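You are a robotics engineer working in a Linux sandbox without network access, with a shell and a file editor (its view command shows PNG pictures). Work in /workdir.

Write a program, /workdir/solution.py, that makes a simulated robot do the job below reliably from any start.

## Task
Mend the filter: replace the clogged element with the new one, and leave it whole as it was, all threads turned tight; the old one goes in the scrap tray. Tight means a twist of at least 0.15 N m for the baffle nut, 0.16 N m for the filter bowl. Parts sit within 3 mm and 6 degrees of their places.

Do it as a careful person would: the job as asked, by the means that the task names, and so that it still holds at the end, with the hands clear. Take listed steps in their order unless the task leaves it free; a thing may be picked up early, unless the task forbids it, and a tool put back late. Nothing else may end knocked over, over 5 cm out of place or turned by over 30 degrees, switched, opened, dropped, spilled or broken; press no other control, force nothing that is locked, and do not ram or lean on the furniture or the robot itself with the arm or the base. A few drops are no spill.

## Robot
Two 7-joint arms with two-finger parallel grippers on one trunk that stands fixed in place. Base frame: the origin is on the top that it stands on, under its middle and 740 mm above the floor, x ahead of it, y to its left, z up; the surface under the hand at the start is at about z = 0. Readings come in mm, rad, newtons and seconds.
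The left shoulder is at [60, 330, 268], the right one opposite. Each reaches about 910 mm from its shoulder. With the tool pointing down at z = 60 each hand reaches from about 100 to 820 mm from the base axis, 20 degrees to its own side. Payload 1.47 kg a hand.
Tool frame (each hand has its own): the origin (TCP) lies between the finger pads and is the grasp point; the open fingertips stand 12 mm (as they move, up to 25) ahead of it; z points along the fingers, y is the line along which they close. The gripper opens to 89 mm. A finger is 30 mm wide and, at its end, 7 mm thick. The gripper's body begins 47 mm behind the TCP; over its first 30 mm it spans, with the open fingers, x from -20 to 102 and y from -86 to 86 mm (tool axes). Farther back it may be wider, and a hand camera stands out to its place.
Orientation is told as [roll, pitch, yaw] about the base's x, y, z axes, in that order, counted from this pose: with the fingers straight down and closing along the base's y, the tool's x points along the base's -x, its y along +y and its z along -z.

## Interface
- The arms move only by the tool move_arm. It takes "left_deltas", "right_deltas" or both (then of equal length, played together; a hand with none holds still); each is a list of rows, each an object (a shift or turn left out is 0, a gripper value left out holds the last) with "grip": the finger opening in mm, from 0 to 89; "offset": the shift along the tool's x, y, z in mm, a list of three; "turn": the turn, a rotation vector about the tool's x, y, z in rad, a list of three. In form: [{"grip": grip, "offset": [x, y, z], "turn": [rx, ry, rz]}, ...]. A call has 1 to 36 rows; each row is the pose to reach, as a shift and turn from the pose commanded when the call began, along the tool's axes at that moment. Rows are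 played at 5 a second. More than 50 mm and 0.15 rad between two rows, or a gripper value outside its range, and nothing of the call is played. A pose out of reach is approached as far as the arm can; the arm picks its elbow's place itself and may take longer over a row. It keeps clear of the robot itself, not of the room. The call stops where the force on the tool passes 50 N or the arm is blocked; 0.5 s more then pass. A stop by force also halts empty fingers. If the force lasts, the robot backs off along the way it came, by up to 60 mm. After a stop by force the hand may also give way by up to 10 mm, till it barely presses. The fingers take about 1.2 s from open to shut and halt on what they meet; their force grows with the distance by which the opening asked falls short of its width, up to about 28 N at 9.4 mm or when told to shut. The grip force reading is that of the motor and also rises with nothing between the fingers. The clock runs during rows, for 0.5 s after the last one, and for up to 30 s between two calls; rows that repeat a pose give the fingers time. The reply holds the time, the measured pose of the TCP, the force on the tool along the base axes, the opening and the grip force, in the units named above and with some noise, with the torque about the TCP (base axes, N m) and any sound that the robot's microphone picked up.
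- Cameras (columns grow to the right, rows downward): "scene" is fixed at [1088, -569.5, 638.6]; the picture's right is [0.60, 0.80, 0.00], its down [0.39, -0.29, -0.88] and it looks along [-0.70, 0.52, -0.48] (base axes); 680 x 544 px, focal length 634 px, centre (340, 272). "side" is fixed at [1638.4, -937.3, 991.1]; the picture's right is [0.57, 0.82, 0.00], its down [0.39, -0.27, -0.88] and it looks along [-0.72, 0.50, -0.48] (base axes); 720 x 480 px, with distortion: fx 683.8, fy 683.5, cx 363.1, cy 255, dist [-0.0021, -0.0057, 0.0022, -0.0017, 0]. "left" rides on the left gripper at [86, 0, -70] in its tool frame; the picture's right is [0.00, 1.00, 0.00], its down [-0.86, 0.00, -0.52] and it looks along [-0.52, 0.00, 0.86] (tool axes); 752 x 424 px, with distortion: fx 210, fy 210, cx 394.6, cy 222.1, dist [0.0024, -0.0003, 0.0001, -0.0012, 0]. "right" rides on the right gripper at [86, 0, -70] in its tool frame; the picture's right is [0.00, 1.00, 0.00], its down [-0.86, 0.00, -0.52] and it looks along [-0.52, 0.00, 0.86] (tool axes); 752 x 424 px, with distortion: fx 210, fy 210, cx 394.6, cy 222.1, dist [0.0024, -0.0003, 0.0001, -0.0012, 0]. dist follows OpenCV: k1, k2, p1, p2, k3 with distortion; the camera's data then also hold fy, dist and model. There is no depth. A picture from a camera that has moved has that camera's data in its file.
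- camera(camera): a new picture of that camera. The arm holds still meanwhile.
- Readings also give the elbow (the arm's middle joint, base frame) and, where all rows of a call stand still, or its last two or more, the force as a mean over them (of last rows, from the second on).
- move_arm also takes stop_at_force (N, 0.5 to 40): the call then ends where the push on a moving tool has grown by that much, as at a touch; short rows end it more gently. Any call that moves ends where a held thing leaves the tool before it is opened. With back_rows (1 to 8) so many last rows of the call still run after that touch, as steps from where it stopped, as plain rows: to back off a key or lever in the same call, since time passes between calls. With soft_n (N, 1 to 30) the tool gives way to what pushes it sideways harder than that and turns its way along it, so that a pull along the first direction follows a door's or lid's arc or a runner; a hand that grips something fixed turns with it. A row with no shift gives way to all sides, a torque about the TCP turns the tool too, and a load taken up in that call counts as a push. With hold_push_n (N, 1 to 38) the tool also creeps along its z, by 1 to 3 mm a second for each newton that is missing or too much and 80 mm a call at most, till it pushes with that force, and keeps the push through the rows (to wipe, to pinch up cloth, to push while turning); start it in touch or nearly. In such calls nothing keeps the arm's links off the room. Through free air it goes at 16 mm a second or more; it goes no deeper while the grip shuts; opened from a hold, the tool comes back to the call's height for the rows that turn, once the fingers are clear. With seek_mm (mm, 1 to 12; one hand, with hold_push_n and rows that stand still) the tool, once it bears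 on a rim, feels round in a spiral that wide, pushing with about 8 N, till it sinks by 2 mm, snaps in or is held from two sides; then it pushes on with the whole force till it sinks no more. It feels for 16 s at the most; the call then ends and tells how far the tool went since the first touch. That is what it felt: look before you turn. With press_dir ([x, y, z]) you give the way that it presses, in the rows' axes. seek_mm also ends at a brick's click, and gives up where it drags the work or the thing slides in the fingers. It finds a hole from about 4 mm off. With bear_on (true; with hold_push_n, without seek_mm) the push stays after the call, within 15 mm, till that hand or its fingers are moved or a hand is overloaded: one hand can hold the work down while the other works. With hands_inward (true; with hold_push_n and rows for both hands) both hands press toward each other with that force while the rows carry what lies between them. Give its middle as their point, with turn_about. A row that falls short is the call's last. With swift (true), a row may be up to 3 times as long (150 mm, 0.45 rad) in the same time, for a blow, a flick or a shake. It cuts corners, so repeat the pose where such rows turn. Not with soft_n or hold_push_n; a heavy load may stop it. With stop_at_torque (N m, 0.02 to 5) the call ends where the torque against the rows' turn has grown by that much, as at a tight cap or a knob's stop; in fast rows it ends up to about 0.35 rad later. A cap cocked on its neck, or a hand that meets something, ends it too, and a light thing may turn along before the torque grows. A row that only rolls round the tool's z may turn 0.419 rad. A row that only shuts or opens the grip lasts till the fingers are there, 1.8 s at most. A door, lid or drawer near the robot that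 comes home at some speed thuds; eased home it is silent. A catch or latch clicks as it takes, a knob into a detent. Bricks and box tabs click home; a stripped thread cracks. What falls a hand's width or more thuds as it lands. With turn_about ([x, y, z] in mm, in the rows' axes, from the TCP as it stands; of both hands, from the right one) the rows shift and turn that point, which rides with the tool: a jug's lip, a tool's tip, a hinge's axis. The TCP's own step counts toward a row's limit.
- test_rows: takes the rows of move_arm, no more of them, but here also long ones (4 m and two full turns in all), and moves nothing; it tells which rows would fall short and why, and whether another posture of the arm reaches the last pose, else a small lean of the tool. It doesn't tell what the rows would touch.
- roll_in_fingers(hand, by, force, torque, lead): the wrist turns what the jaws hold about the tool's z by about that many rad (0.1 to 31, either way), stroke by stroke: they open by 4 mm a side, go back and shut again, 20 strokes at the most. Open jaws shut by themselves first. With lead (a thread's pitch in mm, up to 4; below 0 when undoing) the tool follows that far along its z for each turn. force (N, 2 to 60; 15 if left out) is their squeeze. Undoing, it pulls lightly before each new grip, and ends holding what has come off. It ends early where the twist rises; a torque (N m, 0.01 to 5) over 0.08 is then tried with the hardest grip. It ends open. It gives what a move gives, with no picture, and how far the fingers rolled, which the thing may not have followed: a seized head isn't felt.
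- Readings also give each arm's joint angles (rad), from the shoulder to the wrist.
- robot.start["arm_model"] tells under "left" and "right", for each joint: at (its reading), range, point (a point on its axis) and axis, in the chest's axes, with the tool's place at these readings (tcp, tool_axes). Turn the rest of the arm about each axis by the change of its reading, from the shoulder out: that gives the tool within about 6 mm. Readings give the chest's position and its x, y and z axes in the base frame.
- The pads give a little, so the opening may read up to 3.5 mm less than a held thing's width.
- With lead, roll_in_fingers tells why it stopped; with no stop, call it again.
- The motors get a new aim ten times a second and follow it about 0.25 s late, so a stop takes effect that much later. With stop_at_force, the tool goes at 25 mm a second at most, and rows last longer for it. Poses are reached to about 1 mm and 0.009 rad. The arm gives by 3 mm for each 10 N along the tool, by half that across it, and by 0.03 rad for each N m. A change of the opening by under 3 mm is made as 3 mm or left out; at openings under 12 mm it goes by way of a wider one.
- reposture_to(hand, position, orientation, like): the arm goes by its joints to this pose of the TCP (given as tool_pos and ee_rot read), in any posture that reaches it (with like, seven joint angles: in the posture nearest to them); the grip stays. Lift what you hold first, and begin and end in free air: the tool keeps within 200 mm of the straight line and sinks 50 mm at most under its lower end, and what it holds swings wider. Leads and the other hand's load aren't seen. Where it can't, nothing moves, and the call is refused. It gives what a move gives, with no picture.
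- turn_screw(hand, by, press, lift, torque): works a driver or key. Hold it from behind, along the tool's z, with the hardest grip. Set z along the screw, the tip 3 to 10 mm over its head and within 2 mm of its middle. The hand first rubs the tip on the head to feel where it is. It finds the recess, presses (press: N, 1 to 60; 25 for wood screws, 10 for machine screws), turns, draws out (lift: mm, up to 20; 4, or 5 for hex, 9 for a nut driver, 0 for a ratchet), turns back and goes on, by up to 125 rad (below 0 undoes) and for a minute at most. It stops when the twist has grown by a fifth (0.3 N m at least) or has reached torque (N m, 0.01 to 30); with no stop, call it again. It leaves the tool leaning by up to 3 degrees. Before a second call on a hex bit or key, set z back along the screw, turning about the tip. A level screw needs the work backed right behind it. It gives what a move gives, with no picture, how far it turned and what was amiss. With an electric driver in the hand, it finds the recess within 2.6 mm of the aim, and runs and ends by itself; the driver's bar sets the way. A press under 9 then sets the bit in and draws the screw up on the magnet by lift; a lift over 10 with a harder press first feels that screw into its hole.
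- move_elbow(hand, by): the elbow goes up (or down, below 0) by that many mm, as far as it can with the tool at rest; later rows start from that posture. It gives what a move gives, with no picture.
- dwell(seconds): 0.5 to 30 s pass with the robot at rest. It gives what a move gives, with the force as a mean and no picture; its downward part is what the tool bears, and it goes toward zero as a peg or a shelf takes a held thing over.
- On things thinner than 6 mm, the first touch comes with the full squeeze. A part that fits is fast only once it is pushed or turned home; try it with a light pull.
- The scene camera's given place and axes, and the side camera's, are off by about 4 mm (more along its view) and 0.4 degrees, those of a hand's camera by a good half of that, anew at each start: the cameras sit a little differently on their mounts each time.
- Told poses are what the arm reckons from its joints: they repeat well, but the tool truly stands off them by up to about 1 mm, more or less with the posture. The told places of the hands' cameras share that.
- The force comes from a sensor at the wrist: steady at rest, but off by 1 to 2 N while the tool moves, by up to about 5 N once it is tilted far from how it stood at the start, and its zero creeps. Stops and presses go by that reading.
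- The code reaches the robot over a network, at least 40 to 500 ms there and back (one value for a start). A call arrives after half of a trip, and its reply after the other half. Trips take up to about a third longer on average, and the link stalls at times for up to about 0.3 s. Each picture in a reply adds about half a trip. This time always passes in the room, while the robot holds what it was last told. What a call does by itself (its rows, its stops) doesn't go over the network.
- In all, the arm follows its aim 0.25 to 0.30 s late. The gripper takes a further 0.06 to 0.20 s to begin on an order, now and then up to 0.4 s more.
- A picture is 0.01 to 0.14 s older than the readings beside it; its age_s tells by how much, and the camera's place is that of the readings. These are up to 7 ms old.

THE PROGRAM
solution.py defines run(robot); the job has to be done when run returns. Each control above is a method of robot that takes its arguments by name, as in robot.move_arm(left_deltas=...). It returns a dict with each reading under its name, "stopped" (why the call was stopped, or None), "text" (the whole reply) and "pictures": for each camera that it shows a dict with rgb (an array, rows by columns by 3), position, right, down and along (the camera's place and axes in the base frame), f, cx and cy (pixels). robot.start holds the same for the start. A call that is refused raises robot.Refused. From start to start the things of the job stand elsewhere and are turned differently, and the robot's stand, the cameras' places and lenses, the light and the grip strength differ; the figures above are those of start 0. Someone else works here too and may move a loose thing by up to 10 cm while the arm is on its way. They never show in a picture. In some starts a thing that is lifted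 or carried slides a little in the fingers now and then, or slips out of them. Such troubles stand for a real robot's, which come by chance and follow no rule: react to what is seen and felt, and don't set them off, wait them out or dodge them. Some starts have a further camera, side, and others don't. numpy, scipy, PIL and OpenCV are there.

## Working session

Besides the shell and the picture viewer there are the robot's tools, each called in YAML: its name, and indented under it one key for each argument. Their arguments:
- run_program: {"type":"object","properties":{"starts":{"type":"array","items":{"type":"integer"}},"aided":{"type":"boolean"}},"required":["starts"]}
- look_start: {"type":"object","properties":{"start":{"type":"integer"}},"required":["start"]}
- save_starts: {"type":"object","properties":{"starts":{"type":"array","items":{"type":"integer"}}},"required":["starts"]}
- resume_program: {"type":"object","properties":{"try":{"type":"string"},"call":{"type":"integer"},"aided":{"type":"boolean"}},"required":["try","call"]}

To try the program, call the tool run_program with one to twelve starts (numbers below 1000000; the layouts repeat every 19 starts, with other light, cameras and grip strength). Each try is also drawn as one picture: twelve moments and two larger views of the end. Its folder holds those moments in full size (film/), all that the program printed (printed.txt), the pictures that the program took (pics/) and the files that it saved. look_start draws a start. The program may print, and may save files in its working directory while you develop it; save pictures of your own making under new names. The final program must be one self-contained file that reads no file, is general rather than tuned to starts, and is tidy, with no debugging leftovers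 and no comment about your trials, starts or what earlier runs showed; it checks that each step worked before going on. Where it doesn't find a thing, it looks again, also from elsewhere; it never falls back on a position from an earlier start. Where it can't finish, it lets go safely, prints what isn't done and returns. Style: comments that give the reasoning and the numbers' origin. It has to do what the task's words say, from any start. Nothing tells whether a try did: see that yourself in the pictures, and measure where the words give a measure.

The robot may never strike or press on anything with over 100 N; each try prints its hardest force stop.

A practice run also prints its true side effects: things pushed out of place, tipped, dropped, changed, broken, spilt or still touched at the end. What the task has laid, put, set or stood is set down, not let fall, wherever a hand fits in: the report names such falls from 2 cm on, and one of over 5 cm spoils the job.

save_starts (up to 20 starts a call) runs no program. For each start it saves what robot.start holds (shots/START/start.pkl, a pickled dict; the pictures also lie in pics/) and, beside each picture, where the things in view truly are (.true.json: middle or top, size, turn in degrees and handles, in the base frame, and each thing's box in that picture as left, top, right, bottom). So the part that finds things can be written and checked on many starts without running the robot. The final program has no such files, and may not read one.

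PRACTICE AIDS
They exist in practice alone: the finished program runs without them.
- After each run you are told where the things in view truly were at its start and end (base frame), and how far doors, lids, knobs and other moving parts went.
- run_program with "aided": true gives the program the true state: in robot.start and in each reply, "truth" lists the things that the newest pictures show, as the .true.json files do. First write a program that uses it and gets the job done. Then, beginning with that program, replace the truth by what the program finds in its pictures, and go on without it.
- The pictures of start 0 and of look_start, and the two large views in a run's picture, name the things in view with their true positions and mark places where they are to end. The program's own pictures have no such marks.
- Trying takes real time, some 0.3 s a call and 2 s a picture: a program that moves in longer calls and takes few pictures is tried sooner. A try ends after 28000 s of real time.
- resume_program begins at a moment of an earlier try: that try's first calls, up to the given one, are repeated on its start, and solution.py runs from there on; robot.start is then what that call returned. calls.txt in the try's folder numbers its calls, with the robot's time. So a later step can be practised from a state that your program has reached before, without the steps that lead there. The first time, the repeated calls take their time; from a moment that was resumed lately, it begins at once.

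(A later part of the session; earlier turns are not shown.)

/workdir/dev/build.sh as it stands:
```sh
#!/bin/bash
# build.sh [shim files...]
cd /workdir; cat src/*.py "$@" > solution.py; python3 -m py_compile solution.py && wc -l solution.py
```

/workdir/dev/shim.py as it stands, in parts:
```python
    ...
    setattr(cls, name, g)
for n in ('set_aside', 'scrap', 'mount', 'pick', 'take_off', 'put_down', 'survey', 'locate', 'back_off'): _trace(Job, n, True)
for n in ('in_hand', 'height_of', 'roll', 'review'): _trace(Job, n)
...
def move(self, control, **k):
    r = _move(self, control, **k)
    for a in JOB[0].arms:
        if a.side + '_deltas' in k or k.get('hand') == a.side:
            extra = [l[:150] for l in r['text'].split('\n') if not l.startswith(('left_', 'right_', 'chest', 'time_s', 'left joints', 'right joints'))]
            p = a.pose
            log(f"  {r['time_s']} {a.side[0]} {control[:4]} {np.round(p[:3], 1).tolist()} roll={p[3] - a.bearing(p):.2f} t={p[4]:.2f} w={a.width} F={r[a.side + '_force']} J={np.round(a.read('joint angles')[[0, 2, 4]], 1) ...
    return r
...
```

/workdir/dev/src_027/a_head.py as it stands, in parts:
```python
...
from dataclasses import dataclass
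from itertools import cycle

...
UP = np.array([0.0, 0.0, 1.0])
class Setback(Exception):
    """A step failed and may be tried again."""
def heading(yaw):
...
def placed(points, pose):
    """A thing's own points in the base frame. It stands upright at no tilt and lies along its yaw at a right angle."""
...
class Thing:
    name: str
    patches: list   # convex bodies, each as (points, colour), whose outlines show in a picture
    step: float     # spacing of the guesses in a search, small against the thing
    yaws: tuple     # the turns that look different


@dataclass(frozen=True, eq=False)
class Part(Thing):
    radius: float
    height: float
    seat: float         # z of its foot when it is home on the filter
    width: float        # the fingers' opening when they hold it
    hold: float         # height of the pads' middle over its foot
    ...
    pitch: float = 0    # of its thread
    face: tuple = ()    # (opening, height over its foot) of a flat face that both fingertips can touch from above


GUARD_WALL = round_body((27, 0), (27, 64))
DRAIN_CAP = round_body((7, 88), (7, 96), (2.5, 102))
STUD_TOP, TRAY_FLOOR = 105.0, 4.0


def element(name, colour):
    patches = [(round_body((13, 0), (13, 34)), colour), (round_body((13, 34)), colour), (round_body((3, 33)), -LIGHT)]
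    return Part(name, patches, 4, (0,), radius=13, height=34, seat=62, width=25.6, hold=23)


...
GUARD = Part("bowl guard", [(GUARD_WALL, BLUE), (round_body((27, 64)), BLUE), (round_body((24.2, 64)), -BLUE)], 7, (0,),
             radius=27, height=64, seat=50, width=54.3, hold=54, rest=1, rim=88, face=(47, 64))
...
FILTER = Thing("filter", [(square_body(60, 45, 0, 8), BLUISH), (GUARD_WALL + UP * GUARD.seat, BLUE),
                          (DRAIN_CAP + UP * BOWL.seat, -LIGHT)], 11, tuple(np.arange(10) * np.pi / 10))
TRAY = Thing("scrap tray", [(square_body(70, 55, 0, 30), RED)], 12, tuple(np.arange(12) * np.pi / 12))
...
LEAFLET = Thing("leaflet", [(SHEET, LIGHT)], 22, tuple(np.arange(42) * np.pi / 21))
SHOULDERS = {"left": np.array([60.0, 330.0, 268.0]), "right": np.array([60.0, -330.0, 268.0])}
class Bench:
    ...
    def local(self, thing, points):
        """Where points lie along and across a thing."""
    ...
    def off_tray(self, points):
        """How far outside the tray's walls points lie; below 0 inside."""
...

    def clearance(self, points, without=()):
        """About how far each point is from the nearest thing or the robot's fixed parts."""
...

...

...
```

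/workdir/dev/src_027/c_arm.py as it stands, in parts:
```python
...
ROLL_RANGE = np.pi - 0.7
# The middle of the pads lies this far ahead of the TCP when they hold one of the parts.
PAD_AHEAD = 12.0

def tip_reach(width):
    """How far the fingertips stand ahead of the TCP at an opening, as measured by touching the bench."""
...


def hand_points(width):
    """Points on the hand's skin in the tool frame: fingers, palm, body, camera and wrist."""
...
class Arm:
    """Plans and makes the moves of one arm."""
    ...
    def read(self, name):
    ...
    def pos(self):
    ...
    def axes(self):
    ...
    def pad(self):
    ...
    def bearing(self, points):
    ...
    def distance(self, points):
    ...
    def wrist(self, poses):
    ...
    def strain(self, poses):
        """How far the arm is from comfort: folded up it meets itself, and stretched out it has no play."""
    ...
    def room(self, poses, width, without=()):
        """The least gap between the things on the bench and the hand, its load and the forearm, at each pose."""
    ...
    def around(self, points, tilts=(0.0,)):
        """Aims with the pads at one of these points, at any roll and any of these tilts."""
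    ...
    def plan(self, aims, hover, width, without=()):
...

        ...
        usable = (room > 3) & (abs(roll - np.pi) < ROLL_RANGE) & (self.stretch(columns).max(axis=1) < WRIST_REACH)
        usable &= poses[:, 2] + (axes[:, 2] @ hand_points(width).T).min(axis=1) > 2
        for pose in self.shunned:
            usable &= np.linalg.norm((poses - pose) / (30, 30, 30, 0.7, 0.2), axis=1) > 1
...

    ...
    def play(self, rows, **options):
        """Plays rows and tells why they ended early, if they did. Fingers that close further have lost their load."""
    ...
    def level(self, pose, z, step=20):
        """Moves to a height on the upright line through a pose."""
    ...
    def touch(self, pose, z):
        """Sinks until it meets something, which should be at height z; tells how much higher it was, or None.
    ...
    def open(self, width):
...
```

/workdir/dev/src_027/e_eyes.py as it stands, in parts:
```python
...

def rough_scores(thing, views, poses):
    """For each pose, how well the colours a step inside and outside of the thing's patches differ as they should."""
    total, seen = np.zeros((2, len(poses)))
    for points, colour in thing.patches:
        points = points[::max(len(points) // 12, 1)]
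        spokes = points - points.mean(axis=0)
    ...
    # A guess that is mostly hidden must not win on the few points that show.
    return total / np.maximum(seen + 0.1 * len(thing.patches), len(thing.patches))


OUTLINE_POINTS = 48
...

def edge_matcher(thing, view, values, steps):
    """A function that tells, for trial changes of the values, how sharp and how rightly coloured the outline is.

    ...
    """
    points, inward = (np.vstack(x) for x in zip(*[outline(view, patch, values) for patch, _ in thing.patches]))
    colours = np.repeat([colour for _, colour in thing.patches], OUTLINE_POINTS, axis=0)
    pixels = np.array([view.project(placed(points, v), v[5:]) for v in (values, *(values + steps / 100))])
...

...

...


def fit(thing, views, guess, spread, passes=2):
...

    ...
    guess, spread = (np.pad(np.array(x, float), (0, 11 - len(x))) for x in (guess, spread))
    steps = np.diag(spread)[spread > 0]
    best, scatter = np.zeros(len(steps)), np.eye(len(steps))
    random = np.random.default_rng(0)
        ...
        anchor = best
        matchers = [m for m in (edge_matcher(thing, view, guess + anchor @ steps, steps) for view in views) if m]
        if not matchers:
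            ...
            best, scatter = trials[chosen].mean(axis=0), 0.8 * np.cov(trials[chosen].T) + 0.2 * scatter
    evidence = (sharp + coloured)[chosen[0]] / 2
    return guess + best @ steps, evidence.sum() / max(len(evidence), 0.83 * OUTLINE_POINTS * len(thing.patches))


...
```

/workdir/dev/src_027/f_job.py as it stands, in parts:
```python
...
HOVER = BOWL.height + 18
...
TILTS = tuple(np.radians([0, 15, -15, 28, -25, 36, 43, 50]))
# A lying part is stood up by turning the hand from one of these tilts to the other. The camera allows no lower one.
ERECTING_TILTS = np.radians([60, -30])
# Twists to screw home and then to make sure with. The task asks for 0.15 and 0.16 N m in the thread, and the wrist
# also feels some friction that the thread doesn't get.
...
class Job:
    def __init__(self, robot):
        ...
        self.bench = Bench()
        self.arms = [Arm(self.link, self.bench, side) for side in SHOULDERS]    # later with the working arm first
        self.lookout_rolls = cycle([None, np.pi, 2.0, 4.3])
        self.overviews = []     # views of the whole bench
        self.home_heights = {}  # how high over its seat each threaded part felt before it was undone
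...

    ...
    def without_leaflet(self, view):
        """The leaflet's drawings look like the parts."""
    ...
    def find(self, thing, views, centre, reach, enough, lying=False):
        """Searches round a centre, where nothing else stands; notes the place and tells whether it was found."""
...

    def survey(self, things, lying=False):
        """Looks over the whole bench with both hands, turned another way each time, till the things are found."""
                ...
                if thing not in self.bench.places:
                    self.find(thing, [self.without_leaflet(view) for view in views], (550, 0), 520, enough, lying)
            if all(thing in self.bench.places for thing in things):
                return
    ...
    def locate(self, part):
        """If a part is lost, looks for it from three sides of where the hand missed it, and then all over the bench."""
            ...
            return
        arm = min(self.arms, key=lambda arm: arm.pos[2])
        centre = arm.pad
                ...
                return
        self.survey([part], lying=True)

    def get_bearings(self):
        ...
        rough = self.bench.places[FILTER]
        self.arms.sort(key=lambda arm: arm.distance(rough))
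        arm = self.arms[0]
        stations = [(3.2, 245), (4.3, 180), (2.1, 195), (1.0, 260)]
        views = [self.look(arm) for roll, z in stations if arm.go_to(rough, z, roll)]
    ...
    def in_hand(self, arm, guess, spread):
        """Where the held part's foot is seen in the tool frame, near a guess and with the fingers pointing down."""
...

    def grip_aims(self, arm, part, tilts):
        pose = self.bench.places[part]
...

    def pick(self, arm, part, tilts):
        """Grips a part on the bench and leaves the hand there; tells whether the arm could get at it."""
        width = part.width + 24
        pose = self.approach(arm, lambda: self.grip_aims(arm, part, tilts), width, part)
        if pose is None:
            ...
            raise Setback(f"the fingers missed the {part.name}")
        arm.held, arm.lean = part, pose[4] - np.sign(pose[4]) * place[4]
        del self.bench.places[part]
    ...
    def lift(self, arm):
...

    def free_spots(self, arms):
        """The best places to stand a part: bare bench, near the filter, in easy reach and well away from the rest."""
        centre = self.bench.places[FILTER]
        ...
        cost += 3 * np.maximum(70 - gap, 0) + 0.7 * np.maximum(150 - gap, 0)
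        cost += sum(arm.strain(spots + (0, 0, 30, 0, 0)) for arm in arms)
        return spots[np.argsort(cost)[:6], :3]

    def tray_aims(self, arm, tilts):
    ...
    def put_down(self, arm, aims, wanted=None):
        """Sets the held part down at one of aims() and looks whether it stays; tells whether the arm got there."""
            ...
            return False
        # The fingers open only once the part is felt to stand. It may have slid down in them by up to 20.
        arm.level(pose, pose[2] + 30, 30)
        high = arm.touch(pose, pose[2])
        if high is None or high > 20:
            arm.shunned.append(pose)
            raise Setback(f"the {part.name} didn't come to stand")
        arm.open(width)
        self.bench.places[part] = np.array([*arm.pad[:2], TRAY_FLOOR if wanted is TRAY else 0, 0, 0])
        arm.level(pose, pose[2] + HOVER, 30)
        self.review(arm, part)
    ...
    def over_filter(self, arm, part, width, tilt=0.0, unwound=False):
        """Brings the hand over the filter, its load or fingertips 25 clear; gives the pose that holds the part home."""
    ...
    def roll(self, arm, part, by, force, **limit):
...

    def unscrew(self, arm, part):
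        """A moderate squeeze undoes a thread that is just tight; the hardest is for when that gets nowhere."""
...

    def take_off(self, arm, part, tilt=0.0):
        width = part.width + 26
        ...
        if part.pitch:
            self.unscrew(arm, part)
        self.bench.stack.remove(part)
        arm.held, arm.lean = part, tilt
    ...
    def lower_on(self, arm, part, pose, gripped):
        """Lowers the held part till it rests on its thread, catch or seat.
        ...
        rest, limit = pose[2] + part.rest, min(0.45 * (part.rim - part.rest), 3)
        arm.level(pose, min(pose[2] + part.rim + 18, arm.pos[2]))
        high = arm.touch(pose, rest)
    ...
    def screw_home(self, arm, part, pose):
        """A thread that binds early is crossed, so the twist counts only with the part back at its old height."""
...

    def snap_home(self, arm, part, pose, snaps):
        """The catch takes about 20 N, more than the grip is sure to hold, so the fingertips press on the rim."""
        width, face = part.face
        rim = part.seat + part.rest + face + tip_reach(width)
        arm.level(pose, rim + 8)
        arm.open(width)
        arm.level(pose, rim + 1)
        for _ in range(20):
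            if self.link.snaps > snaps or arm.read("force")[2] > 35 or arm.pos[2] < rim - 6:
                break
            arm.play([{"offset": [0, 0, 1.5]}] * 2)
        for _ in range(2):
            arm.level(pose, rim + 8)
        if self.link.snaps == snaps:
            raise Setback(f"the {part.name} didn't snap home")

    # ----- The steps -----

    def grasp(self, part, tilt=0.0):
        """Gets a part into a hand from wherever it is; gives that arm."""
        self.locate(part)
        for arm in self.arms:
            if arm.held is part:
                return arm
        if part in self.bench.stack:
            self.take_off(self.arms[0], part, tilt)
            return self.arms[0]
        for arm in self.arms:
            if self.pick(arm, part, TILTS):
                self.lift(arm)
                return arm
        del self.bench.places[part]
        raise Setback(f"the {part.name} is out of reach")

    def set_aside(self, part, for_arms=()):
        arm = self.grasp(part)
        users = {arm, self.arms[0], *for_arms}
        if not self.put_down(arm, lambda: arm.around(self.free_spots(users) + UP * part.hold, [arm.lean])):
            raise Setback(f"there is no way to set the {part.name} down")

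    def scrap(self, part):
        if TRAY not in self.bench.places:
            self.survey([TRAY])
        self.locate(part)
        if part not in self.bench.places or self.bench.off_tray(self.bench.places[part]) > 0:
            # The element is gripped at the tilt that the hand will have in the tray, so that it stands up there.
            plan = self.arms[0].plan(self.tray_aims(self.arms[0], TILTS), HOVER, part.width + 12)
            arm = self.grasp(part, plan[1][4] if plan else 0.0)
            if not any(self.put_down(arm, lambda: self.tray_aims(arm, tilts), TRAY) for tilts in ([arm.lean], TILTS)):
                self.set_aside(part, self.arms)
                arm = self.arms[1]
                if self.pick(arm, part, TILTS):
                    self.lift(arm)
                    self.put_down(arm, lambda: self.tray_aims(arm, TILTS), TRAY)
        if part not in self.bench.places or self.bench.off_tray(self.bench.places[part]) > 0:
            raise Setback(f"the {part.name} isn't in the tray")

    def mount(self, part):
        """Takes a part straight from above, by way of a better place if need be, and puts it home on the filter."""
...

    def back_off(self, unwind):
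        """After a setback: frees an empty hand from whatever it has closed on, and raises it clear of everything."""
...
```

```bash
cd /workdir && python3 - <<'E'
import re
def sub(path, old, new, n=1):
    s=open(path).read(); assert s.count(old)==n, (path, old, s.count(old)); open(path,'w').write(s.replace(old,new))
A,C,E_,F='src/a_head.py','src/c_arm.py','src/e_eyes.py','src/f_job.py'
sub(A,'''    yaws: tuple     # the turns that look different

''','''    yaws: tuple     # the turns that look different

    def shown(self, tilt):
        """The patches worth matching. The flat ends of a lying thing are seen edge on, if at all."""
        return [patch for patch in self.patches if not tilt or np.ptp(patch[0][:, 2]) > 0]

''')
sub(A,'''can touch from above

''','''can touch from above

    @property
    def give(self):
        """How far it may slide down in the fingers and still be held."""
        return max(20, self.height / 3)

    def lying_hold(self, tilt):
        """Height of the pads' middle when it lies. The fingertips reach 13.5 farther and 15 to each side."""
        return max(self.radius, 3.5 + 13.5 * np.cos(tilt) + 15 * abs(np.sin(tilt)))

''')
sub(A,'''    def clearance(self, points, without=()):''','''    def behind_leaflet(self, points):
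        """How far points lie behind the leaflet's foot. A wall runs along the filter's plate 270 or more behind it."""
        if LEAFLET not in self.places:
            return np.full(points.shape[:-1], -1000.0)
        foot = self.local(FILTER, self.places[LEAFLET])[1]
        return (self.local(FILTER, points)[1] - foot) * np.sign(foot)

    def clearance(self, points, without=()):''')
sub(C,'''# The middle of the pads lies''','''# Tilted any farther, the camera or the wrist would meet the bench before the fingers reach a low part.
TILT_RANGE = np.radians([-30, 60])
# The middle of the pads lies''')
sub(C,'''        usable &= poses[:, 2] + (axes[:, 2] @ hand_points(width).T).min(axis=1) > 2
''','''        usable &= within_tilt(poses[:, 4]) & (poses[:, 2] + (axes[:, 2] @ hand_points(width).T).min(axis=1) > 2)
        usable &= np.maximum(self.bench.behind_leaflet(poses), self.bench.behind_leaflet(self.wrist(poses))) < 170
''')
sub(C,'''def tip_reach(width):''','''def within_tilt(tilt):
    return (tilt > TILT_RANGE[0] - 0.01) & (tilt < TILT_RANGE[1] + 0.01)


def tip_reach(width):''')
sub(E_,'def rough_scores(thing, views, poses):','def rough_scores(thing, views, poses):')
sub(E_,'''    total, seen = np.zeros((2, len(poses)))
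    for points, colour in thing.patches:''','''    total, seen = np.zeros((2, len(poses)))
    patches = thing.shown(poses[0, 4])
    for points, colour in patches:''')
sub(E_,'0.1 * len(thing.patches), len(thing.patches))','0.1 * len(patches), len(patches))')
sub(E_,'def edge_matcher(thing, view, values, steps):','def edge_matcher(patches, view, values, steps):')
sub(E_,'for patch, _ in thing.patches]))','for patch, _ in patches]))')
sub(E_,'for _, colour in thing.patches], OUTLINE','for _, colour in patches], OUTLINE')
sub(E_,'''    steps = np.diag(spread)[spread > 0]
''','''    patches, steps = thing.shown(guess[4]), np.diag(spread)[spread > 0]
''')
sub(E_,'edge_matcher(thing, view, guess','edge_matcher(patches, view, guess')
sub(E_,'''    evidence = (sharp + coloured)[chosen[0]] / 2
    return guess + best @ steps, evidence.sum() / max(len(evidence), 0.83 * OUTLINE_POINTS * len(thing.patches))''','''    # A lying thing has fewer outlines, which match more easily.
    evidence = (sharp + coloured)[chosen[0]] / 2 * (0.75 if guess[4] else 1)
    return guess + best @ steps, evidence.sum() / max(len(evidence), 0.83 * OUTLINE_POINTS * len(patches))''')

sub(F,'''# A lying part is stood up by turning the hand from one of these tilts to the other. The camera allows no lower one.
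ERECTING_TILTS = np.radians([60, -30])
''','''# Leans (see Arm) that a part on the bench is gripped with. The two ends of the hand's range are a right angle apart,
# so they can stand a lying part up. Failing that, it is taken from above and laid where they can.
STANDING_LEANS = (*TILTS, *TILT_RANGE)
LYING_LEANS = tuple(tilt + side for tilt in TILTS for side in (-np.pi / 2, np.pi / 2))
''')
sub(F,'''        self.arms = [Arm(self.link, self.bench, side) for side in SHOULDERS]    # later with the working arm first
''','''        self.arms = [Arm(self.link, self.bench, side) for side in SHOULDERS]
        self.workers = []       # the arm that does the job, and the other if it has room to help
''')
sub(F,'''    def survey(self, things, lying=False):''','''    def survey(self, things, fallen=False):''')
sub(F,'''                    self.find(thing, [self.without_leaflet(view) for view in views], (550, 0), 520, enough, lying)
''','''                    reach = 650 if fallen else 520
                    self.find(thing, [self.without_leaflet(view) for view in views], (550, 0), reach, enough, fallen)
''')
sub(F,'arm = min(self.arms, key=lambda arm: arm.pos[2])','arm = min(self.workers, key=lambda arm: arm.pos[2])')
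sub(F,'self.survey([part], lying=True)','self.survey([part], fallen=True)')
sub(F,'''        self.arms.sort(key=lambda arm: arm.distance(rough))
        arm = self.arms[0]
''','''        arm, other = sorted(self.arms, key=lambda arm: arm.distance(rough))
        # The elbow of an arm that stands close to the wall would meet it.
        self.workers = [arm, other] if self.bench.behind_leaflet(other.shoulder) < 0 else [arm]
''')
s=open(F).read()
i,j=s.index('    def grip_aims('),s.index('    def pick(')
s=s[:i]+'''    def grip_aims(self, arm, part, leans):
        pose = self.bench.places[part]
        point = placed(UP[None] * part.hold, pose)[0]
        if not pose[4]:
            return arm.around([point], leans)
        turns = [(pose[3] + turn, lean + pose[4] * np.cos(turn)) for turn in (0, np.pi) for lean in leans]
        return [(*point[:2], point[2] - part.radius + part.lying_hold(tilt), yaw, tilt) for yaw, tilt in turns]

'''+s[j:]
open(F,'w').write(s)
sub(F,'def pick(self, arm, part, tilts):','def pick(self, arm, part, leans):')
sub(F,'self.grip_aims(arm, part, tilts), width, part)','self.grip_aims(arm, part, leans), width, part)')
sub(F,'pose[4] - np.sign(pose[4]) * place[4]','pose[4] - place[4] * np.sign(np.cos(pose[3] - place[3]))')
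sub(F,'''    def free_spots(self, arms):
        """The best places to stand a part: bare bench, near the filter, in easy reach and well away from the rest."""''','''    def free_spots(self, arms, tilts):
        """The best places for a part: bare bench, near the filter, well away from the rest, and easy at these tilts."""''')
sub(F,'''        cost += sum(arm.strain(spots + (0, 0, 30, 0, 0)) for arm in arms)
''','''        for arm, tilt in product(arms, tilts):
            poses = spots + (0, 0, 30, 0, tilt)
            poses[:, 3] = arm.bearing(poses) + np.pi
            cost += arm.strain(poses) + 5 * np.maximum(20 - arm.room(poses, 70), 0)
''')
sub(A,'from itertools import cycle','from itertools import cycle, product')
sub(F,'''        # The fingers open only once the part is felt to stand. It may have slid down in them by up to 20.
        arm.level(pose, pose[2] + 30, 30)
        high = arm.touch(pose, pose[2])
        if high is None or high > 20:
            arm.shunned.append(pose)
            raise Setback(f"the {part.name} didn't come to stand")
        arm.open(width)
        self.bench.places[part] = np.array([*arm.pad[:2], TRAY_FLOOR if wanted is TRAY else 0, 0, 0])
''','''        # The fingers open only once the part is felt to rest.
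        arm.level(pose, pose[2] + part.give + 10, 30)
        high = arm.touch(pose, pose[2])
        if high is None or high > part.give:
            arm.shunned.append(pose)
            raise Setback(f"the {part.name} didn't come to rest")
        arm.open(width)
        place = np.array([*arm.pad[:2], TRAY_FLOOR if wanted is TRAY else 0, 0, 0])
        if abs(pose[4] - arm.lean) > 1:
            yaw = pose[3] + np.pi * (pose[4] < arm.lean)
            place += (*-part.hold * heading(yaw)[:2], part.radius, yaw, np.pi / 2)
        self.bench.places[part] = place
''')
s=open(F).read()
i,j=s.index('    def unscrew('),s.index('    def take_off(')
s=s[:i]+'''    def unscrew(self, arm, part, high):
        """Rolls to just short of the thread's end and then across it: let go right there, a part may jam askew."""
        left, stop = 2 * np.pi * (part.rest - high) / part.pitch - 1.5, ""
        while left > 0.1 and (not stop or "too hard" in stop):
            # A moderate squeeze undoes a thread that is just tight; the hardest is for when that gets nowhere.
            by = -min(left, 31)
            turn, stop = self.roll(arm, part, -1, 55, torque=0.8) if stop else self.roll(arm, part, by, 30)
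            left -= max(turn, 0.5)
        if not stop:
            _, stop = self.roll(arm, part, -2 * np.pi, 30)
        if "come off" not in stop or abs(arm.width - part.width) > 3:
            raise Setback(f"the {part.name} doesn't come off its thread")

'''+s[j:]
i,j=s.index('    def snap_home('),s.index('    # ----- The steps')
s=s[:i]+'''    def snap_home(self, arm, part, pose, snaps):
        """The catch takes 17 to 24 N, more than the grip is sure to hold, so the fingertips press on the rim.

        At 30 N they would be wedged off it. They are a close fit round the bowl, and open before they rise.
        """
        width, face = part.face
        rim = part.seat + part.rest + face + tip_reach(width)
        arm.level(pose, rim + 8)
        arm.open(width)
        arm.level(pose, rim + 1)
        for push in (18, 21, 24, 27):
            if self.link.snaps == snaps:
                arm.play([{}] * 8, hold_push_n=push)
        arm.play([{}] * 8, hold_push_n=1)
        arm.open(part.width + 12)

'''+s[j:]
i,j=s.index('    def grasp('),s.index('    def back_off(')
s=s[:i]+'''    def grasp(self, part, tilt=0.0):
        """Gets a part into a hand from wherever it is; gives that arm."""
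        self.locate(part)
        for arm in self.arms:
            if arm.held is part:
                return arm
        if part in self.bench.stack:
            self.take_off(self.workers[0], part, tilt)
            return self.workers[0]
        for arm, leans in product(self.workers, (STANDING_LEANS, LYING_LEANS)):
            if self.pick(arm, part, leans):
                self.lift(arm)
                return arm
        del self.bench.places[part]
        raise Setback(f"the {part.name} is out of reach")

    def set_aside(self, part, for_arms=()):
        """Stands a part on the bench, or lays it there if it is held so that it can't be stood."""
        arm = self.grasp(part)
        tilt, height = arm.lean, part.hold
        if not within_tilt(tilt):
            tilt -= np.sign(tilt) * np.pi / 2
            height = part.lying_hold(tilt)
        users, tilts = {arm, self.workers[0], *for_arms}, {0, tilt, *(TILT_RANGE if tilt != arm.lean else ())}
        if not self.put_down(arm, lambda: arm.around(self.free_spots(users, tilts) + UP * height, [tilt])):
            raise Setback(f"there is no way to set the {part.name} down")

    def turn_over(self, part):
        """Lays down a part that stands on its head; it is then stood up like any other."""
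        self.set_aside(part)
        arm = self.workers[0]
        if self.pick(arm, part, TILT_RANGE):
            arm.lean -= np.sign(arm.lean) * np.pi
            self.lift(arm)
            self.set_aside(part)

    def scrap(self, part):
        if TRAY not in self.bench.places:
            self.survey([TRAY])
        self.locate(part)
        if part not in self.bench.places or self.bench.off_tray(self.bench.places[part]) > 0:
            # The element is gripped at the tilt that the hand will have in the tray, so that it stands up there.
            plan = self.workers[0].plan(self.tray_aims(self.workers[0], TILTS), HOVER, part.width + 12)
            arm = self.grasp(part, plan[1][4] if plan else 0.0)
            if not any(self.put_down(arm, lambda: self.tray_aims(arm, tilts), TRAY) for tilts in ([arm.lean], TILTS)):
                self.set_aside(part, self.workers)
                arm = self.workers[-1]
                if self.pick(arm, part, TILTS):
                    self.lift(arm)
                    self.put_down(arm, lambda: self.tray_aims(arm, TILTS), TRAY)
        if part not in self.bench.places or self.bench.off_tray(self.bench.places[part]) > 0:
            raise Setback(f"the {part.name} isn't in the tray")

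    def pick_straight(self, arm, part):
        """Grips a part upright and from straight above, by way of better places if need be."""
        for _ in range(4):
            self.locate(part)
            if part in self.bench.places and self.pick(arm, part, [0.0]):
                return
            self.set_aside(part)
        raise Setback(f"the {part.name} can't be gripped from above")

    def mount(self, part):
        arm = self.workers[0]
        self.pick_straight(arm, part)
        gripped = self.in_hand(arm, UP * (PAD_AHEAD + part.hold), (2.5, 2.5))
        self.lift(arm)
        pose = self.over_filter(arm, part, part.width)
        snaps = self.link.snaps
        self.lower_on(arm, part, pose, gripped)
        self.bench.stack.append(part)
        arm.held = None
        if part.pitch:
            self.screw_home(arm, part, pose)
        else:
            arm.open(part.width + 12)
        if part is GUARD:
            self.snap_home(arm, part, pose, snaps)
        arm.level(pose, self.bench.stack_top + 45)
        if part is GUARD and self.link.snaps == snaps:
            # Its two ends look alike, but only one has the catch; after a fall it may be the wrong way up.
            self.turn_over(part)
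            raise Setback(f"the {part.name} didn't snap home")

'''+s[j:]
open(F,'w').write(s)
sub(F,'self.unscrew(arm, part)\n','self.unscrew(arm, part, high - self.home_heights[part])\n')
sub(F,'min(pose[2] + part.rim + 18, arm.pos[2])','min(pose[2] + part.rim + part.give, arm.pos[2])')
E
grep -n "arms\[" src/f_job.py; grep -h -o "stopped: it turns[^']*\|stopped: the twist[^']*\|stopped: it has come[^']*" runs/02[4-7]_*/log.txt | sed -E 's/[0-9.]+/N/g' | sort | uniq -c; dev/build.sh dev/shim.py; awk 'length>120' src/*.py
```

```text
     70 stopped: it has come off its thread and is still held
      2 stopped: it turns too hard, or the strokes slip, at about N N m
    172 stopped: the twist at the wrist rose to the torque asked for
1275 solution.py
BOWL = Part("filter bowl", [(round_body((23, 0), (23, 86)), BLUISH), (round_body((21, 88)), BLUISH), (DRAIN_CAP, -LIGHT)],
        """Whether the upper arm has rolled over. The first joint is then at its end, and the tool strays as it turns."""
        return "would fall short" not in self.link.ask("test_rows", **{self.side + "_deltas": self.rows_to(poses)})["text"]
        reply = self.link.move("roll_in_fingers", hand=arm.side, by=by, force=force, lead=np.sign(by) * part.pitch, **limit)
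```

```bash
cd /workdir && sed -i 's/^DROP_PARTS, DROP_COUNT = .*/DROP_PARTS, DROP_COUNT = [GUARD, BOWL, OLD, NEW], 1/' dev/drops.py && sed -i "s/for n in ('set_aside', 'scrap'/for n in ('turn_over', 'snap_home', 'set_aside', 'scrap'/" dev/shim.py && sed -i "s/if not l.startswith(('left_'/if not l.startswith(('stops so far', 'left_'/" dev/shim.py && dev/build.sh dev/shim.py dev/drops.py
```

```text
1302 solution.py
```

run_program:
  starts: [114,115,116,117,118,119,120,121,122,123,131,132]
  aided: true

```text
start 114: the program ran to its end; ended at 794 s after 222 calls; force stops 0; side effects: none; picture: runs/029_start114/film.png
truly, at the start (base frame, mm): new element middle [647.0, -43.0, 17.0], turned 54.0 degrees; baffle nut middle [500.0, -57.0, 103.0], turned 0.0 degrees; filter bowl middle [500.0, -57.0, 101.0], turned 0.0 degrees; bowl guard middle [500.0, -57.0, 82.0], turned 0.0 degrees; clogged element middle [500.0, -57.0, 79.0], turned 0.0 degrees; filter scrap top [199.0, -135.0, 4.0], turned 12.0 degrees; leaflet middle [623.0, 190.0, 133.0], turned -4.0 degrees; scrap tray middle [199.0, -135.0, 15.0], turned 12.0 degrees
truly, at the end (base frame, mm): new element middle [705.0, 68.0, 13.0], turned 74.0 degrees; baffle nut middle [260.0, 81.0, 7.0], turned 28.0 degrees; filter bowl middle [681.0, -258.0, 51.0], turned -22.0 degrees; bowl guard middle [501.0, -257.0, 32.0], turned -22.0 degrees; clogged element middle [198.0, -138.0, 21.0], turned 40.0 degrees; filter scrap top [199.0, -135.0, 4.0], turned 12.0 degrees
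DROPPED new element from [535. -51. 173.] to ([705.0, 68.0, 13.0], 90)
Setback: the new element slipped out of the fingers.
Setback: the new element isn't on the filter.
Setback: the new element is out of reach.
Setback: the new element is out of reach.
Setback: the new element is out of reach.
Setback: the new element is out of reach.
Setback: the new element is out of reach.
Setback: the new element is out of reach.
Not done: fit the new element; screw on the baffle nut; screw on the filter bowl; snap on the bowl guard.

start 115: the program ran to its end; ended at 1432 s after 563 calls; force stops 0; side effects: filter old was dropped, not set down; picture: runs/029_start115/film.png
truly, at the start (base frame, mm): new element middle [429.0, -139.0, 17.0], turned 120.0 degrees; baffle nut middle [207.0, -76.0, 103.0], turned -45.0 degrees; filter bowl middle [207.0, -76.0, 101.0], turned -45.0 degrees; bowl guard middle [207.0, -76.0, 82.0], turned -45.0 degrees; clogged element middle [207.0, -76.0, 79.0], turned -45.0 degrees; filter scrap top [85.0, 149.0, 4.0], turned -34.0 degrees; leaflet middle [490.0, 75.0, 133.0], turned -60.0 degrees
truly, at the end (base frame, mm): new element middle [207.0, -76.0, 79.0], turned -159.0 degrees; baffle nut middle [79.0, 134.0, 11.0], turned 140.0 degrees; filter bowl middle [329.0, -176.0, 51.0], turned -95.0 degrees; bowl guard middle [368.0, -296.0, 32.0], turned -99.0 degrees; clogged element middle [202.0, -40.0, 67.0], turned -59.0 degrees; filter scrap top [85.0, 149.0, 4.0], turned -34.0 degrees
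DROPPED clogged element from [196. -16. 160.] to ([200.0, -42.0, 67.0], 0)
Setback: the clogged element slipped out of the fingers.
Setback: the clogged element is out of reach.
Setback: the clogged element is out of reach.
Setback: the clogged element isn't where it was.
Setback: the clogged element is out of reach.
Setback: the baffle nut isn't where it was.
Setback: the baffle nut isn't where it was.
Setback: the baffle nut isn't where it was.
Setback: the baffle nut isn't where it was.
Setback: the baffle nut isn't where it was.
Setback: the baffle nut isn't where it was.
Setback: the baffle nut isn't where it was.
Setback: the baffle nut isn't where it was.
Not done: screw on the baffle nut; screw on the filter bowl; snap on the bowl guard.

start 116: the program ran to its end; ended at 790 s after 214 calls; force stops 0; side effects: none; picture: runs/029_start116/film.png
truly, at the start (base frame, mm): new element middle [496.0, 158.0, 17.0], turned -33.0 degrees; baffle nut middle [600.0, 57.0, 103.0], turned 180.0 degrees; filter bowl middle [600.0, 57.0, 101.0], turned 180.0 degrees; bowl guard middle [600.0, 57.0, 82.0], turned 180.0 degrees; clogged element middle [600.0, 57.0, 79.0], turned 180.0 degrees; filter scrap top [767.0, 48.0, 4.0], turned -174.0 degrees
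truly, at the end (base frame, mm): new element middle [601.0, 57.0, 79.0], turned -37.0 degrees; baffle nut middle [580.0, -82.0, 7.0], turned 178.0 degrees; filter bowl middle [380.0, 38.0, 51.0], turned -126.0 degrees; bowl guard middle [640.0, 257.0, 32.0], turned -161.0 degrees; clogged element middle [747.0, 46.0, 21.0], turned -175.0 degrees; filter scrap top [767.0, 48.0, 4.0], turned -174.0 degrees
Setback: the filter bowl doesn't come off its thread.
Setback: the baffle nut isn't where it was.
Setback: the baffle nut isn't where it was.
Setback: the baffle nut isn't where it was.
Setback: the baffle nut isn't where it was.
Setback: the baffle nut isn't where it was.
Setback: the baffle nut isn't where it was.
Setback: the baffle nut isn't where it was.
Setback: the baffle nut isn't where it was.
Not done: screw on the baffle nut; screw on the filter bowl; snap on the bowl guard.

start 117: the program ran to its end; ended at 1059 s after 274 calls; force stops 0; side effects: none; picture: runs/029_start117/film.png
truly, at the start (base frame, mm): new element middle [369.0, -247.0, 17.0], turned -152.0 degrees; baffle nut middle [172.0, -182.0, 103.0], turned -45.0 degrees; filter bowl middle [172.0, -182.0, 101.0], turned -45.0 degrees; bowl guard middle [172.0, -182.0, 82.0], turned -45.0 degrees; clogged element middle [172.0, -182.0, 79.0], turned -45.0 degrees; filter scrap top [108.0, 106.0, 4.0], turned -74.0 degrees; leaflet middle [474.0, 41.0, 133.0], turned -48.0 degrees; scrap tray middle [108.0, 106.0, 15.0], turned -74.0 degrees
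truly, at the end (base frame, mm): new element middle [171.0, -182.0, 79.0], turned -124.0 degrees; baffle nut middle [172.0, -182.0, 103.0], turned 86.0 degrees; filter bowl middle [172.0, -182.0, 101.0], turned -140.0 degrees; bowl guard middle [172.0, -182.0, 82.0], turned -73.0 degrees; clogged element middle [107.0, 107.0, 21.0], turned -81.0 degrees; filter scrap top [108.0, 106.0, 4.0], turned -74.0 degrees
Setback: the bowl guard slipped out of the fingers.
DROPPED filter bowl from [ 207. -188.  218.] to ([301.0, -209.0, 24.0], 90)
Setback: the filter bowl slipped out of the fingers.
Setback: the filter bowl isn't on the filter.
The filter is mended.

start 118: the program ran to its end; ended at 928 s after 215 calls; force stops 0; side effects: none; picture: runs/029_start118/film.png
truly, at the start (base frame, mm): new element middle [424.0, -161.0, 17.0], turned 67.0 degrees; baffle nut middle [313.0, -182.0, 103.0], turned -45.0 degrees; filter bowl middle [313.0, -182.0, 101.0], turned -45.0 degrees; bowl guard middle [313.0, -182.0, 82.0], turned -45.0 degrees; clogged element middle [313.0, -182.0, 79.0], turned -45.0 degrees; filter scrap top [154.0, 95.0, 4.0], turned -23.0 degrees; leaflet middle [524.0, 116.0, 133.0], turned -65.0 degrees
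truly, at the end (base frame, mm): new element middle [314.0, -181.0, 79.0], turned 71.0 degrees; baffle nut middle [313.0, -182.0, 103.0], turned 116.0 degrees; filter bowl middle [313.0, -182.0, 101.0], turned 135.0 degrees; bowl guard middle [313.0, -182.0, 82.0], turned -44.0 degrees; clogged element middle [154.0, 92.0, 21.0], turned 3.0 degrees; filter scrap top [154.0, 95.0, 4.0], turned -23.0 degrees
DROPPED bowl guard from [ 474. -321.  186.] to ([477.0, -321.0, 32.0], 0)
Setback: the bowl guard slipped out of the fingers.
The filter is mended.

start 119: the program ran to its end; ended at 992 s after 222 calls; force stops 0; side effects: none; picture: runs/029_start119/film.png
truly, at the start (base frame, mm): new element middle [488.0, -53.0, 17.0], turned -142.0 degrees; baffle nut middle [600.0, 57.0, 103.0], turned -180.0 degrees; filter bowl middle [600.0, 57.0, 101.0], turned 180.0 degrees; bowl guard middle [600.0, 57.0, 82.0], turned 180.0 degrees; clogged element middle [600.0, 57.0, 79.0], turned -180.0 degrees; filter scrap top [832.0, 154.0, 4.0], turned 147.0 degrees; leaflet middle [720.0, -240.0, 133.0], turned 173.0 degrees
truly, at the end (base frame, mm): new element middle [600.0, 58.0, 79.0], turned -132.0 degrees; baffle nut middle [600.0, 57.0, 103.0], turned 167.0 degrees; filter bowl middle [600.0, 57.0, 101.0], turned 128.0 degrees; bowl guard middle [600.0, 57.0, 82.0], turned 179.0 degrees; clogged element middle [817.0, 166.0, 21.0], turned -174.0 degrees; filter scrap top [832.0, 154.0, 4.0], turned 147.0 degrees
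DROPPED filter bowl from [532.  56. 209.] to ([391.0, -54.0, 24.0], 90)
Setback: the filter bowl slipped out of the fingers.
The filter is mended.

start 120: the program ran to its end; ended at 1260 s after 385 calls; force stops 0; side effects: none; picture: runs/029_start120/film.png
truly, at the start (base frame, mm): new element middle [128.0, -91.0, 17.0], turned 119.0 degrees; baffle nut middle [193.0, -150.0, 103.0], turned -90.0 degrees; filter bowl middle [193.0, -150.0, 101.0], turned -90.0 degrees; bowl guard middle [193.0, -150.0, 82.0], turned -90.0 degrees; clogged element middle [193.0, -150.0, 79.0], turned -90.0 degrees; filter scrap top [192.0, 142.0, 4.0], turned -113.0 degrees; scrap tray middle [192.0, 142.0, 15.0], turned -113.0 degrees; leaflet middle [590.0, -84.0, 133.0], turned -80.0 degrees
truly, at the end (base frame, mm): new element middle [193.0, -149.0, 79.0], turned -171.0 degrees; baffle nut middle [193.0, -150.0, 103.0], turned 67.0 degrees; filter bowl middle [193.0, -150.0, 101.0], turned -124.0 degrees; bowl guard middle [193.0, -150.0, 82.0], turned 102.0 degrees; clogged element middle [198.0, 160.0, 21.0], turned -69.0 degrees; filter scrap top [192.0, 142.0, 4.0], turned -113.0 degrees
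DROPPED bowl guard from [ 339. -129.  192.] to ([432.0, -221.0, 27.0], 90)
Setback: the bowl guard slipped out of the fingers.
Setback: the bowl guard didn't snap home.
Setback: the bowl guard didn't snap home.
The filter is mended.

start 121: the program ran to its end; ended at 1025 s after 248 calls; force stops 0; side effects: none; picture: runs/029_start121/film.png
truly, at the start (base frame, mm): new element middle [514.0, -351.0, 17.0], turned 170.0 degrees; baffle nut middle [278.0, -146.0, 103.0], turned -45.0 degrees; filter bowl middle [278.0, -146.0, 101.0], turned -45.0 degrees; bowl guard middle [278.0, -146.0, 82.0], turned -45.0 degrees; clogged element middle [278.0, -146.0, 79.0], turned -45.0 degrees; filter scrap top [180.0, 86.0, 4.0], turned -81.0 degrees; leaflet middle [510.0, 89.0, 133.0], turned -51.0 degrees; scrap tray middle [180.0, 86.0, 15.0], turned -81.0 degrees
truly, at the end (base frame, mm): new element middle [278.0, -146.0, 79.0], turned -146.0 degrees; baffle nut middle [278.0, -146.0, 103.0], turned 110.0 degrees; filter bowl middle [278.0, -146.0, 101.0], turned -100.0 degrees; bowl guard middle [278.0, -146.0, 82.0], turned -47.0 degrees; clogged element middle [182.0, 89.0, 21.0], turned -64.0 degrees; filter scrap top [180.0, 86.0, 4.0], turned -81.0 degrees
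DROPPED filter bowl from [ 327. -105.  213.] to ([315.0, -11.0, 24.0], 90)
Setback: the filter bowl slipped out of the fingers.
The filter is mended.

start 122: the program ran to its end; ended at 1389 s after 289 calls; force stops 0; side effects: none; picture: runs/029_start122/film.png
truly, at the start (base frame, mm): new element middle [538.0, 174.0, 17.0], turned -69.0 degrees; baffle nut middle [600.0, 57.0, 103.0], turned -180.0 degrees; filter bowl middle [600.0, 57.0, 101.0], turned 180.0 degrees; bowl guard middle [600.0, 57.0, 82.0], turned 180.0 degrees; clogged element middle [600.0, 57.0, 79.0], turned -180.0 degrees; filter scrap top [870.0, -4.0, 4.0], turned -173.0 degrees
truly, at the end (base frame, mm): new element middle [601.0, 57.0, 79.0], turned -78.0 degrees; baffle nut middle [600.0, 57.0, 103.0], turned 171.0 degrees; filter bowl middle [600.0, 57.0, 101.0], turned 79.0 degrees; bowl guard middle [600.0, 57.0, 82.0], turned 180.0 degrees; clogged element middle [851.0, -5.0, 21.0], turned -175.0 degrees; filter scrap top [870.0, -4.0, 4.0], turned -173.0 degrees
Setback: the filter bowl doesn't come off its thread.
Setback: the filter bowl doesn't come off its thread.
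Setback: the filter bowl doesn't come off its thread.
DROPPED filter bowl from [430.  48. 199.] to ([354.0, 33.0, 24.0], 90)
Setback: the filter bowl slipped out of the fingers.
The filter is mended.

start 123: the program ran to its end; ended at 1502 s after 359 calls; force stops 0; side effects: none; picture: runs/029_start123/film.png
truly, at the start (base frame, mm): new element middle [618.0, -50.0, 17.0], turned -48.0 degrees; baffle nut middle [600.0, 57.0, 103.0], turned 180.0 degrees; filter bowl middle [600.0, 57.0, 101.0], turned 180.0 degrees; bowl guard middle [600.0, 57.0, 82.0], turned 180.0 degrees; clogged element middle [600.0, 57.0, 79.0], turned 180.0 degrees; filter scrap top [783.0, 122.0, 4.0], turned 161.0 degrees; leaflet middle [592.0, -322.0, 133.0], turned -171.0 degrees
truly, at the end (base frame, mm): new element middle [600.0, 57.0, 79.0], turned -24.0 degrees; baffle nut middle [600.0, 57.0, 103.0], turned 168.0 degrees; filter bowl middle [600.0, 57.0, 101.0], turned 70.0 degrees; bowl guard middle [578.0, 255.0, 32.0], turned 150.0 degrees; clogged element middle [766.0, 130.0, 21.0], turned -168.0 degrees; filter scrap top [783.0, 122.0, 4.0], turned 161.0 degrees
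Setback: the filter bowl doesn't come off its thread.
Setback: the filter bowl doesn't come off its thread.
Setback: the filter bowl doesn't come off its thread.
Setback: the filter bowl doesn't come off its thread.
Setback: the filter bowl doesn't come off its thread.
DROPPED bowl guard from [600. 109. 251.] to ([639.0, 278.0, 27.0], 90)
Setback: the bowl guard slipped out of the fingers.
Setback: reposture_to was refused: it found no way there; nothing moved.
Setback: reposture_to was refused: it found no way there; nothing moved.
Setback: reposture_to was refused: it found no way there; nothing moved.
Setback: reposture_to was refused: it found no way there; nothing moved.
Setback: reposture_to was refused: it found no way there; nothing moved.
Setback: reposture_to was refused: it found no way there; nothing moved.
Setback: reposture_to was refused: it found no way there; nothing moved.
Not done: snap on the bowl guard.

start 131: the program ran to its end; ended at 904 s after 188 calls; force stops 0; side effects: filter old was dropped, not set down; picture: runs/029_start131/film.png
truly, at the start (base frame, mm): new element middle [215.0, -222.0, 17.0], turned 127.0 degrees; baffle nut middle [193.0, 50.0, 103.0], turned -90.0 degrees; filter bowl middle [193.0, 50.0, 101.0], turned -90.0 degrees; bowl guard middle [193.0, 50.0, 82.0], turned -90.0 degrees; clogged element middle [193.0, 50.0, 79.0], turned -90.0 degrees; filter scrap top [217.0, 221.0, 4.0], turned -113.0 degrees; leaflet middle [508.0, -39.0, 133.0], turned -89.0 degrees; scrap tray middle [217.0, 221.0, 15.0], turned -113.0 degrees
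truly, at the end (base frame, mm): new element middle [193.0, 50.0, 79.0], turned 137.0 degrees; baffle nut middle [193.0, 50.0, 103.0], turned 58.0 degrees; filter bowl middle [193.0, 50.0, 101.0], turned -147.0 degrees; bowl guard middle [193.0, 50.0, 82.0], turned -91.0 degrees; clogged element middle [229.0, 211.0, 17.0], turned 59.0 degrees; filter scrap top [216.0, 221.0, 4.0], turned -114.0 degrees
DROPPED clogged element from [228. 180. 158.] to ([229.0, 211.0, 17.0], 90)
Setback: the clogged element slipped out of the fingers.
The filter is mended.

start 132: the program ran to its end; ended at 896 s after 384 calls; force stops 0; side effects: filter old was dropped, not set down; picture: runs/029_start132/film.png
truly, at the start (base frame, mm): new element middle [194.0, -278.0, 17.0], turned -4.0 degrees; baffle nut middle [193.0, -50.0, 103.0], turned -90.0 degrees; filter bowl middle [193.0, -50.0, 101.0], turned -90.0 degrees; bowl guard middle [193.0, -50.0, 82.0], turned -90.0 degrees; clogged element middle [193.0, -50.0, 79.0], turned -90.0 degrees; filter scrap top [284.0, 227.0, 4.0], turned -55.0 degrees; leaflet middle [501.0, -48.0, 133.0], turned -93.0 degrees; scrap tray middle [284.0, 227.0, 15.0], turned -55.0 degrees
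truly, at the end (base frame, mm): new element middle [194.0, -278.0, 17.0], turned -4.0 degrees; baffle nut middle [312.0, 69.0, 7.0], turned -86.0 degrees; filter bowl middle [309.0, -54.0, 51.0], turned 85.0 degrees; bowl guard middle [172.0, 110.0, 32.0], turned -79.0 degrees; clogged element middle [388.0, 203.0, 17.0], turned -173.0 degrees; filter scrap top [284.0, 228.0, 4.0], turned -55.0 degrees; leaflet middle [501.0, -48.0, 133.0], turned -93.0 degrees; scrap tray middle [284.0, 228.0, 15.0], turned -55.0 degrees
Setback: the filter bowl doesn't come off its thread.
Setback: the filter bowl doesn't come off its thread.
DROPPED clogged element from [214.   7. 160.] to ([388.0, 203.0, 17.0], 0)
Setback: the clogged element slipped out of the fingers.
Setback: the clogged element isn't where it was.
Setback: the clogged element is out of reach.
Setback: the clogged element is out of reach.
Setback: the clogged element isn't where it was.
Setback: the clogged element isn't where it was.
Setback: reposture_to was refused: it found no way there; nothing moved.
Setback: the right arm can't get out of the way.
Not done: scrap the clogged element; fit the new element; screw on the baffle nut; screw on the filter bowl; snap on the bowl guard.
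Setback: the right arm can't get out of the way.
Setback: the right arm can't get out of the way.
Setback: reposture_to was refused: it found no way there; nothing moved.
Setback: the right arm can't get out of the way.
Setback: the right arm can't get out of the way.
Setback: reposture_to was refused: it found no way there; nothing moved.
Setback: the right arm can't get out of the way.
Setback: the right arm can't get out of the way.
The hands couldn't be taken away.
```

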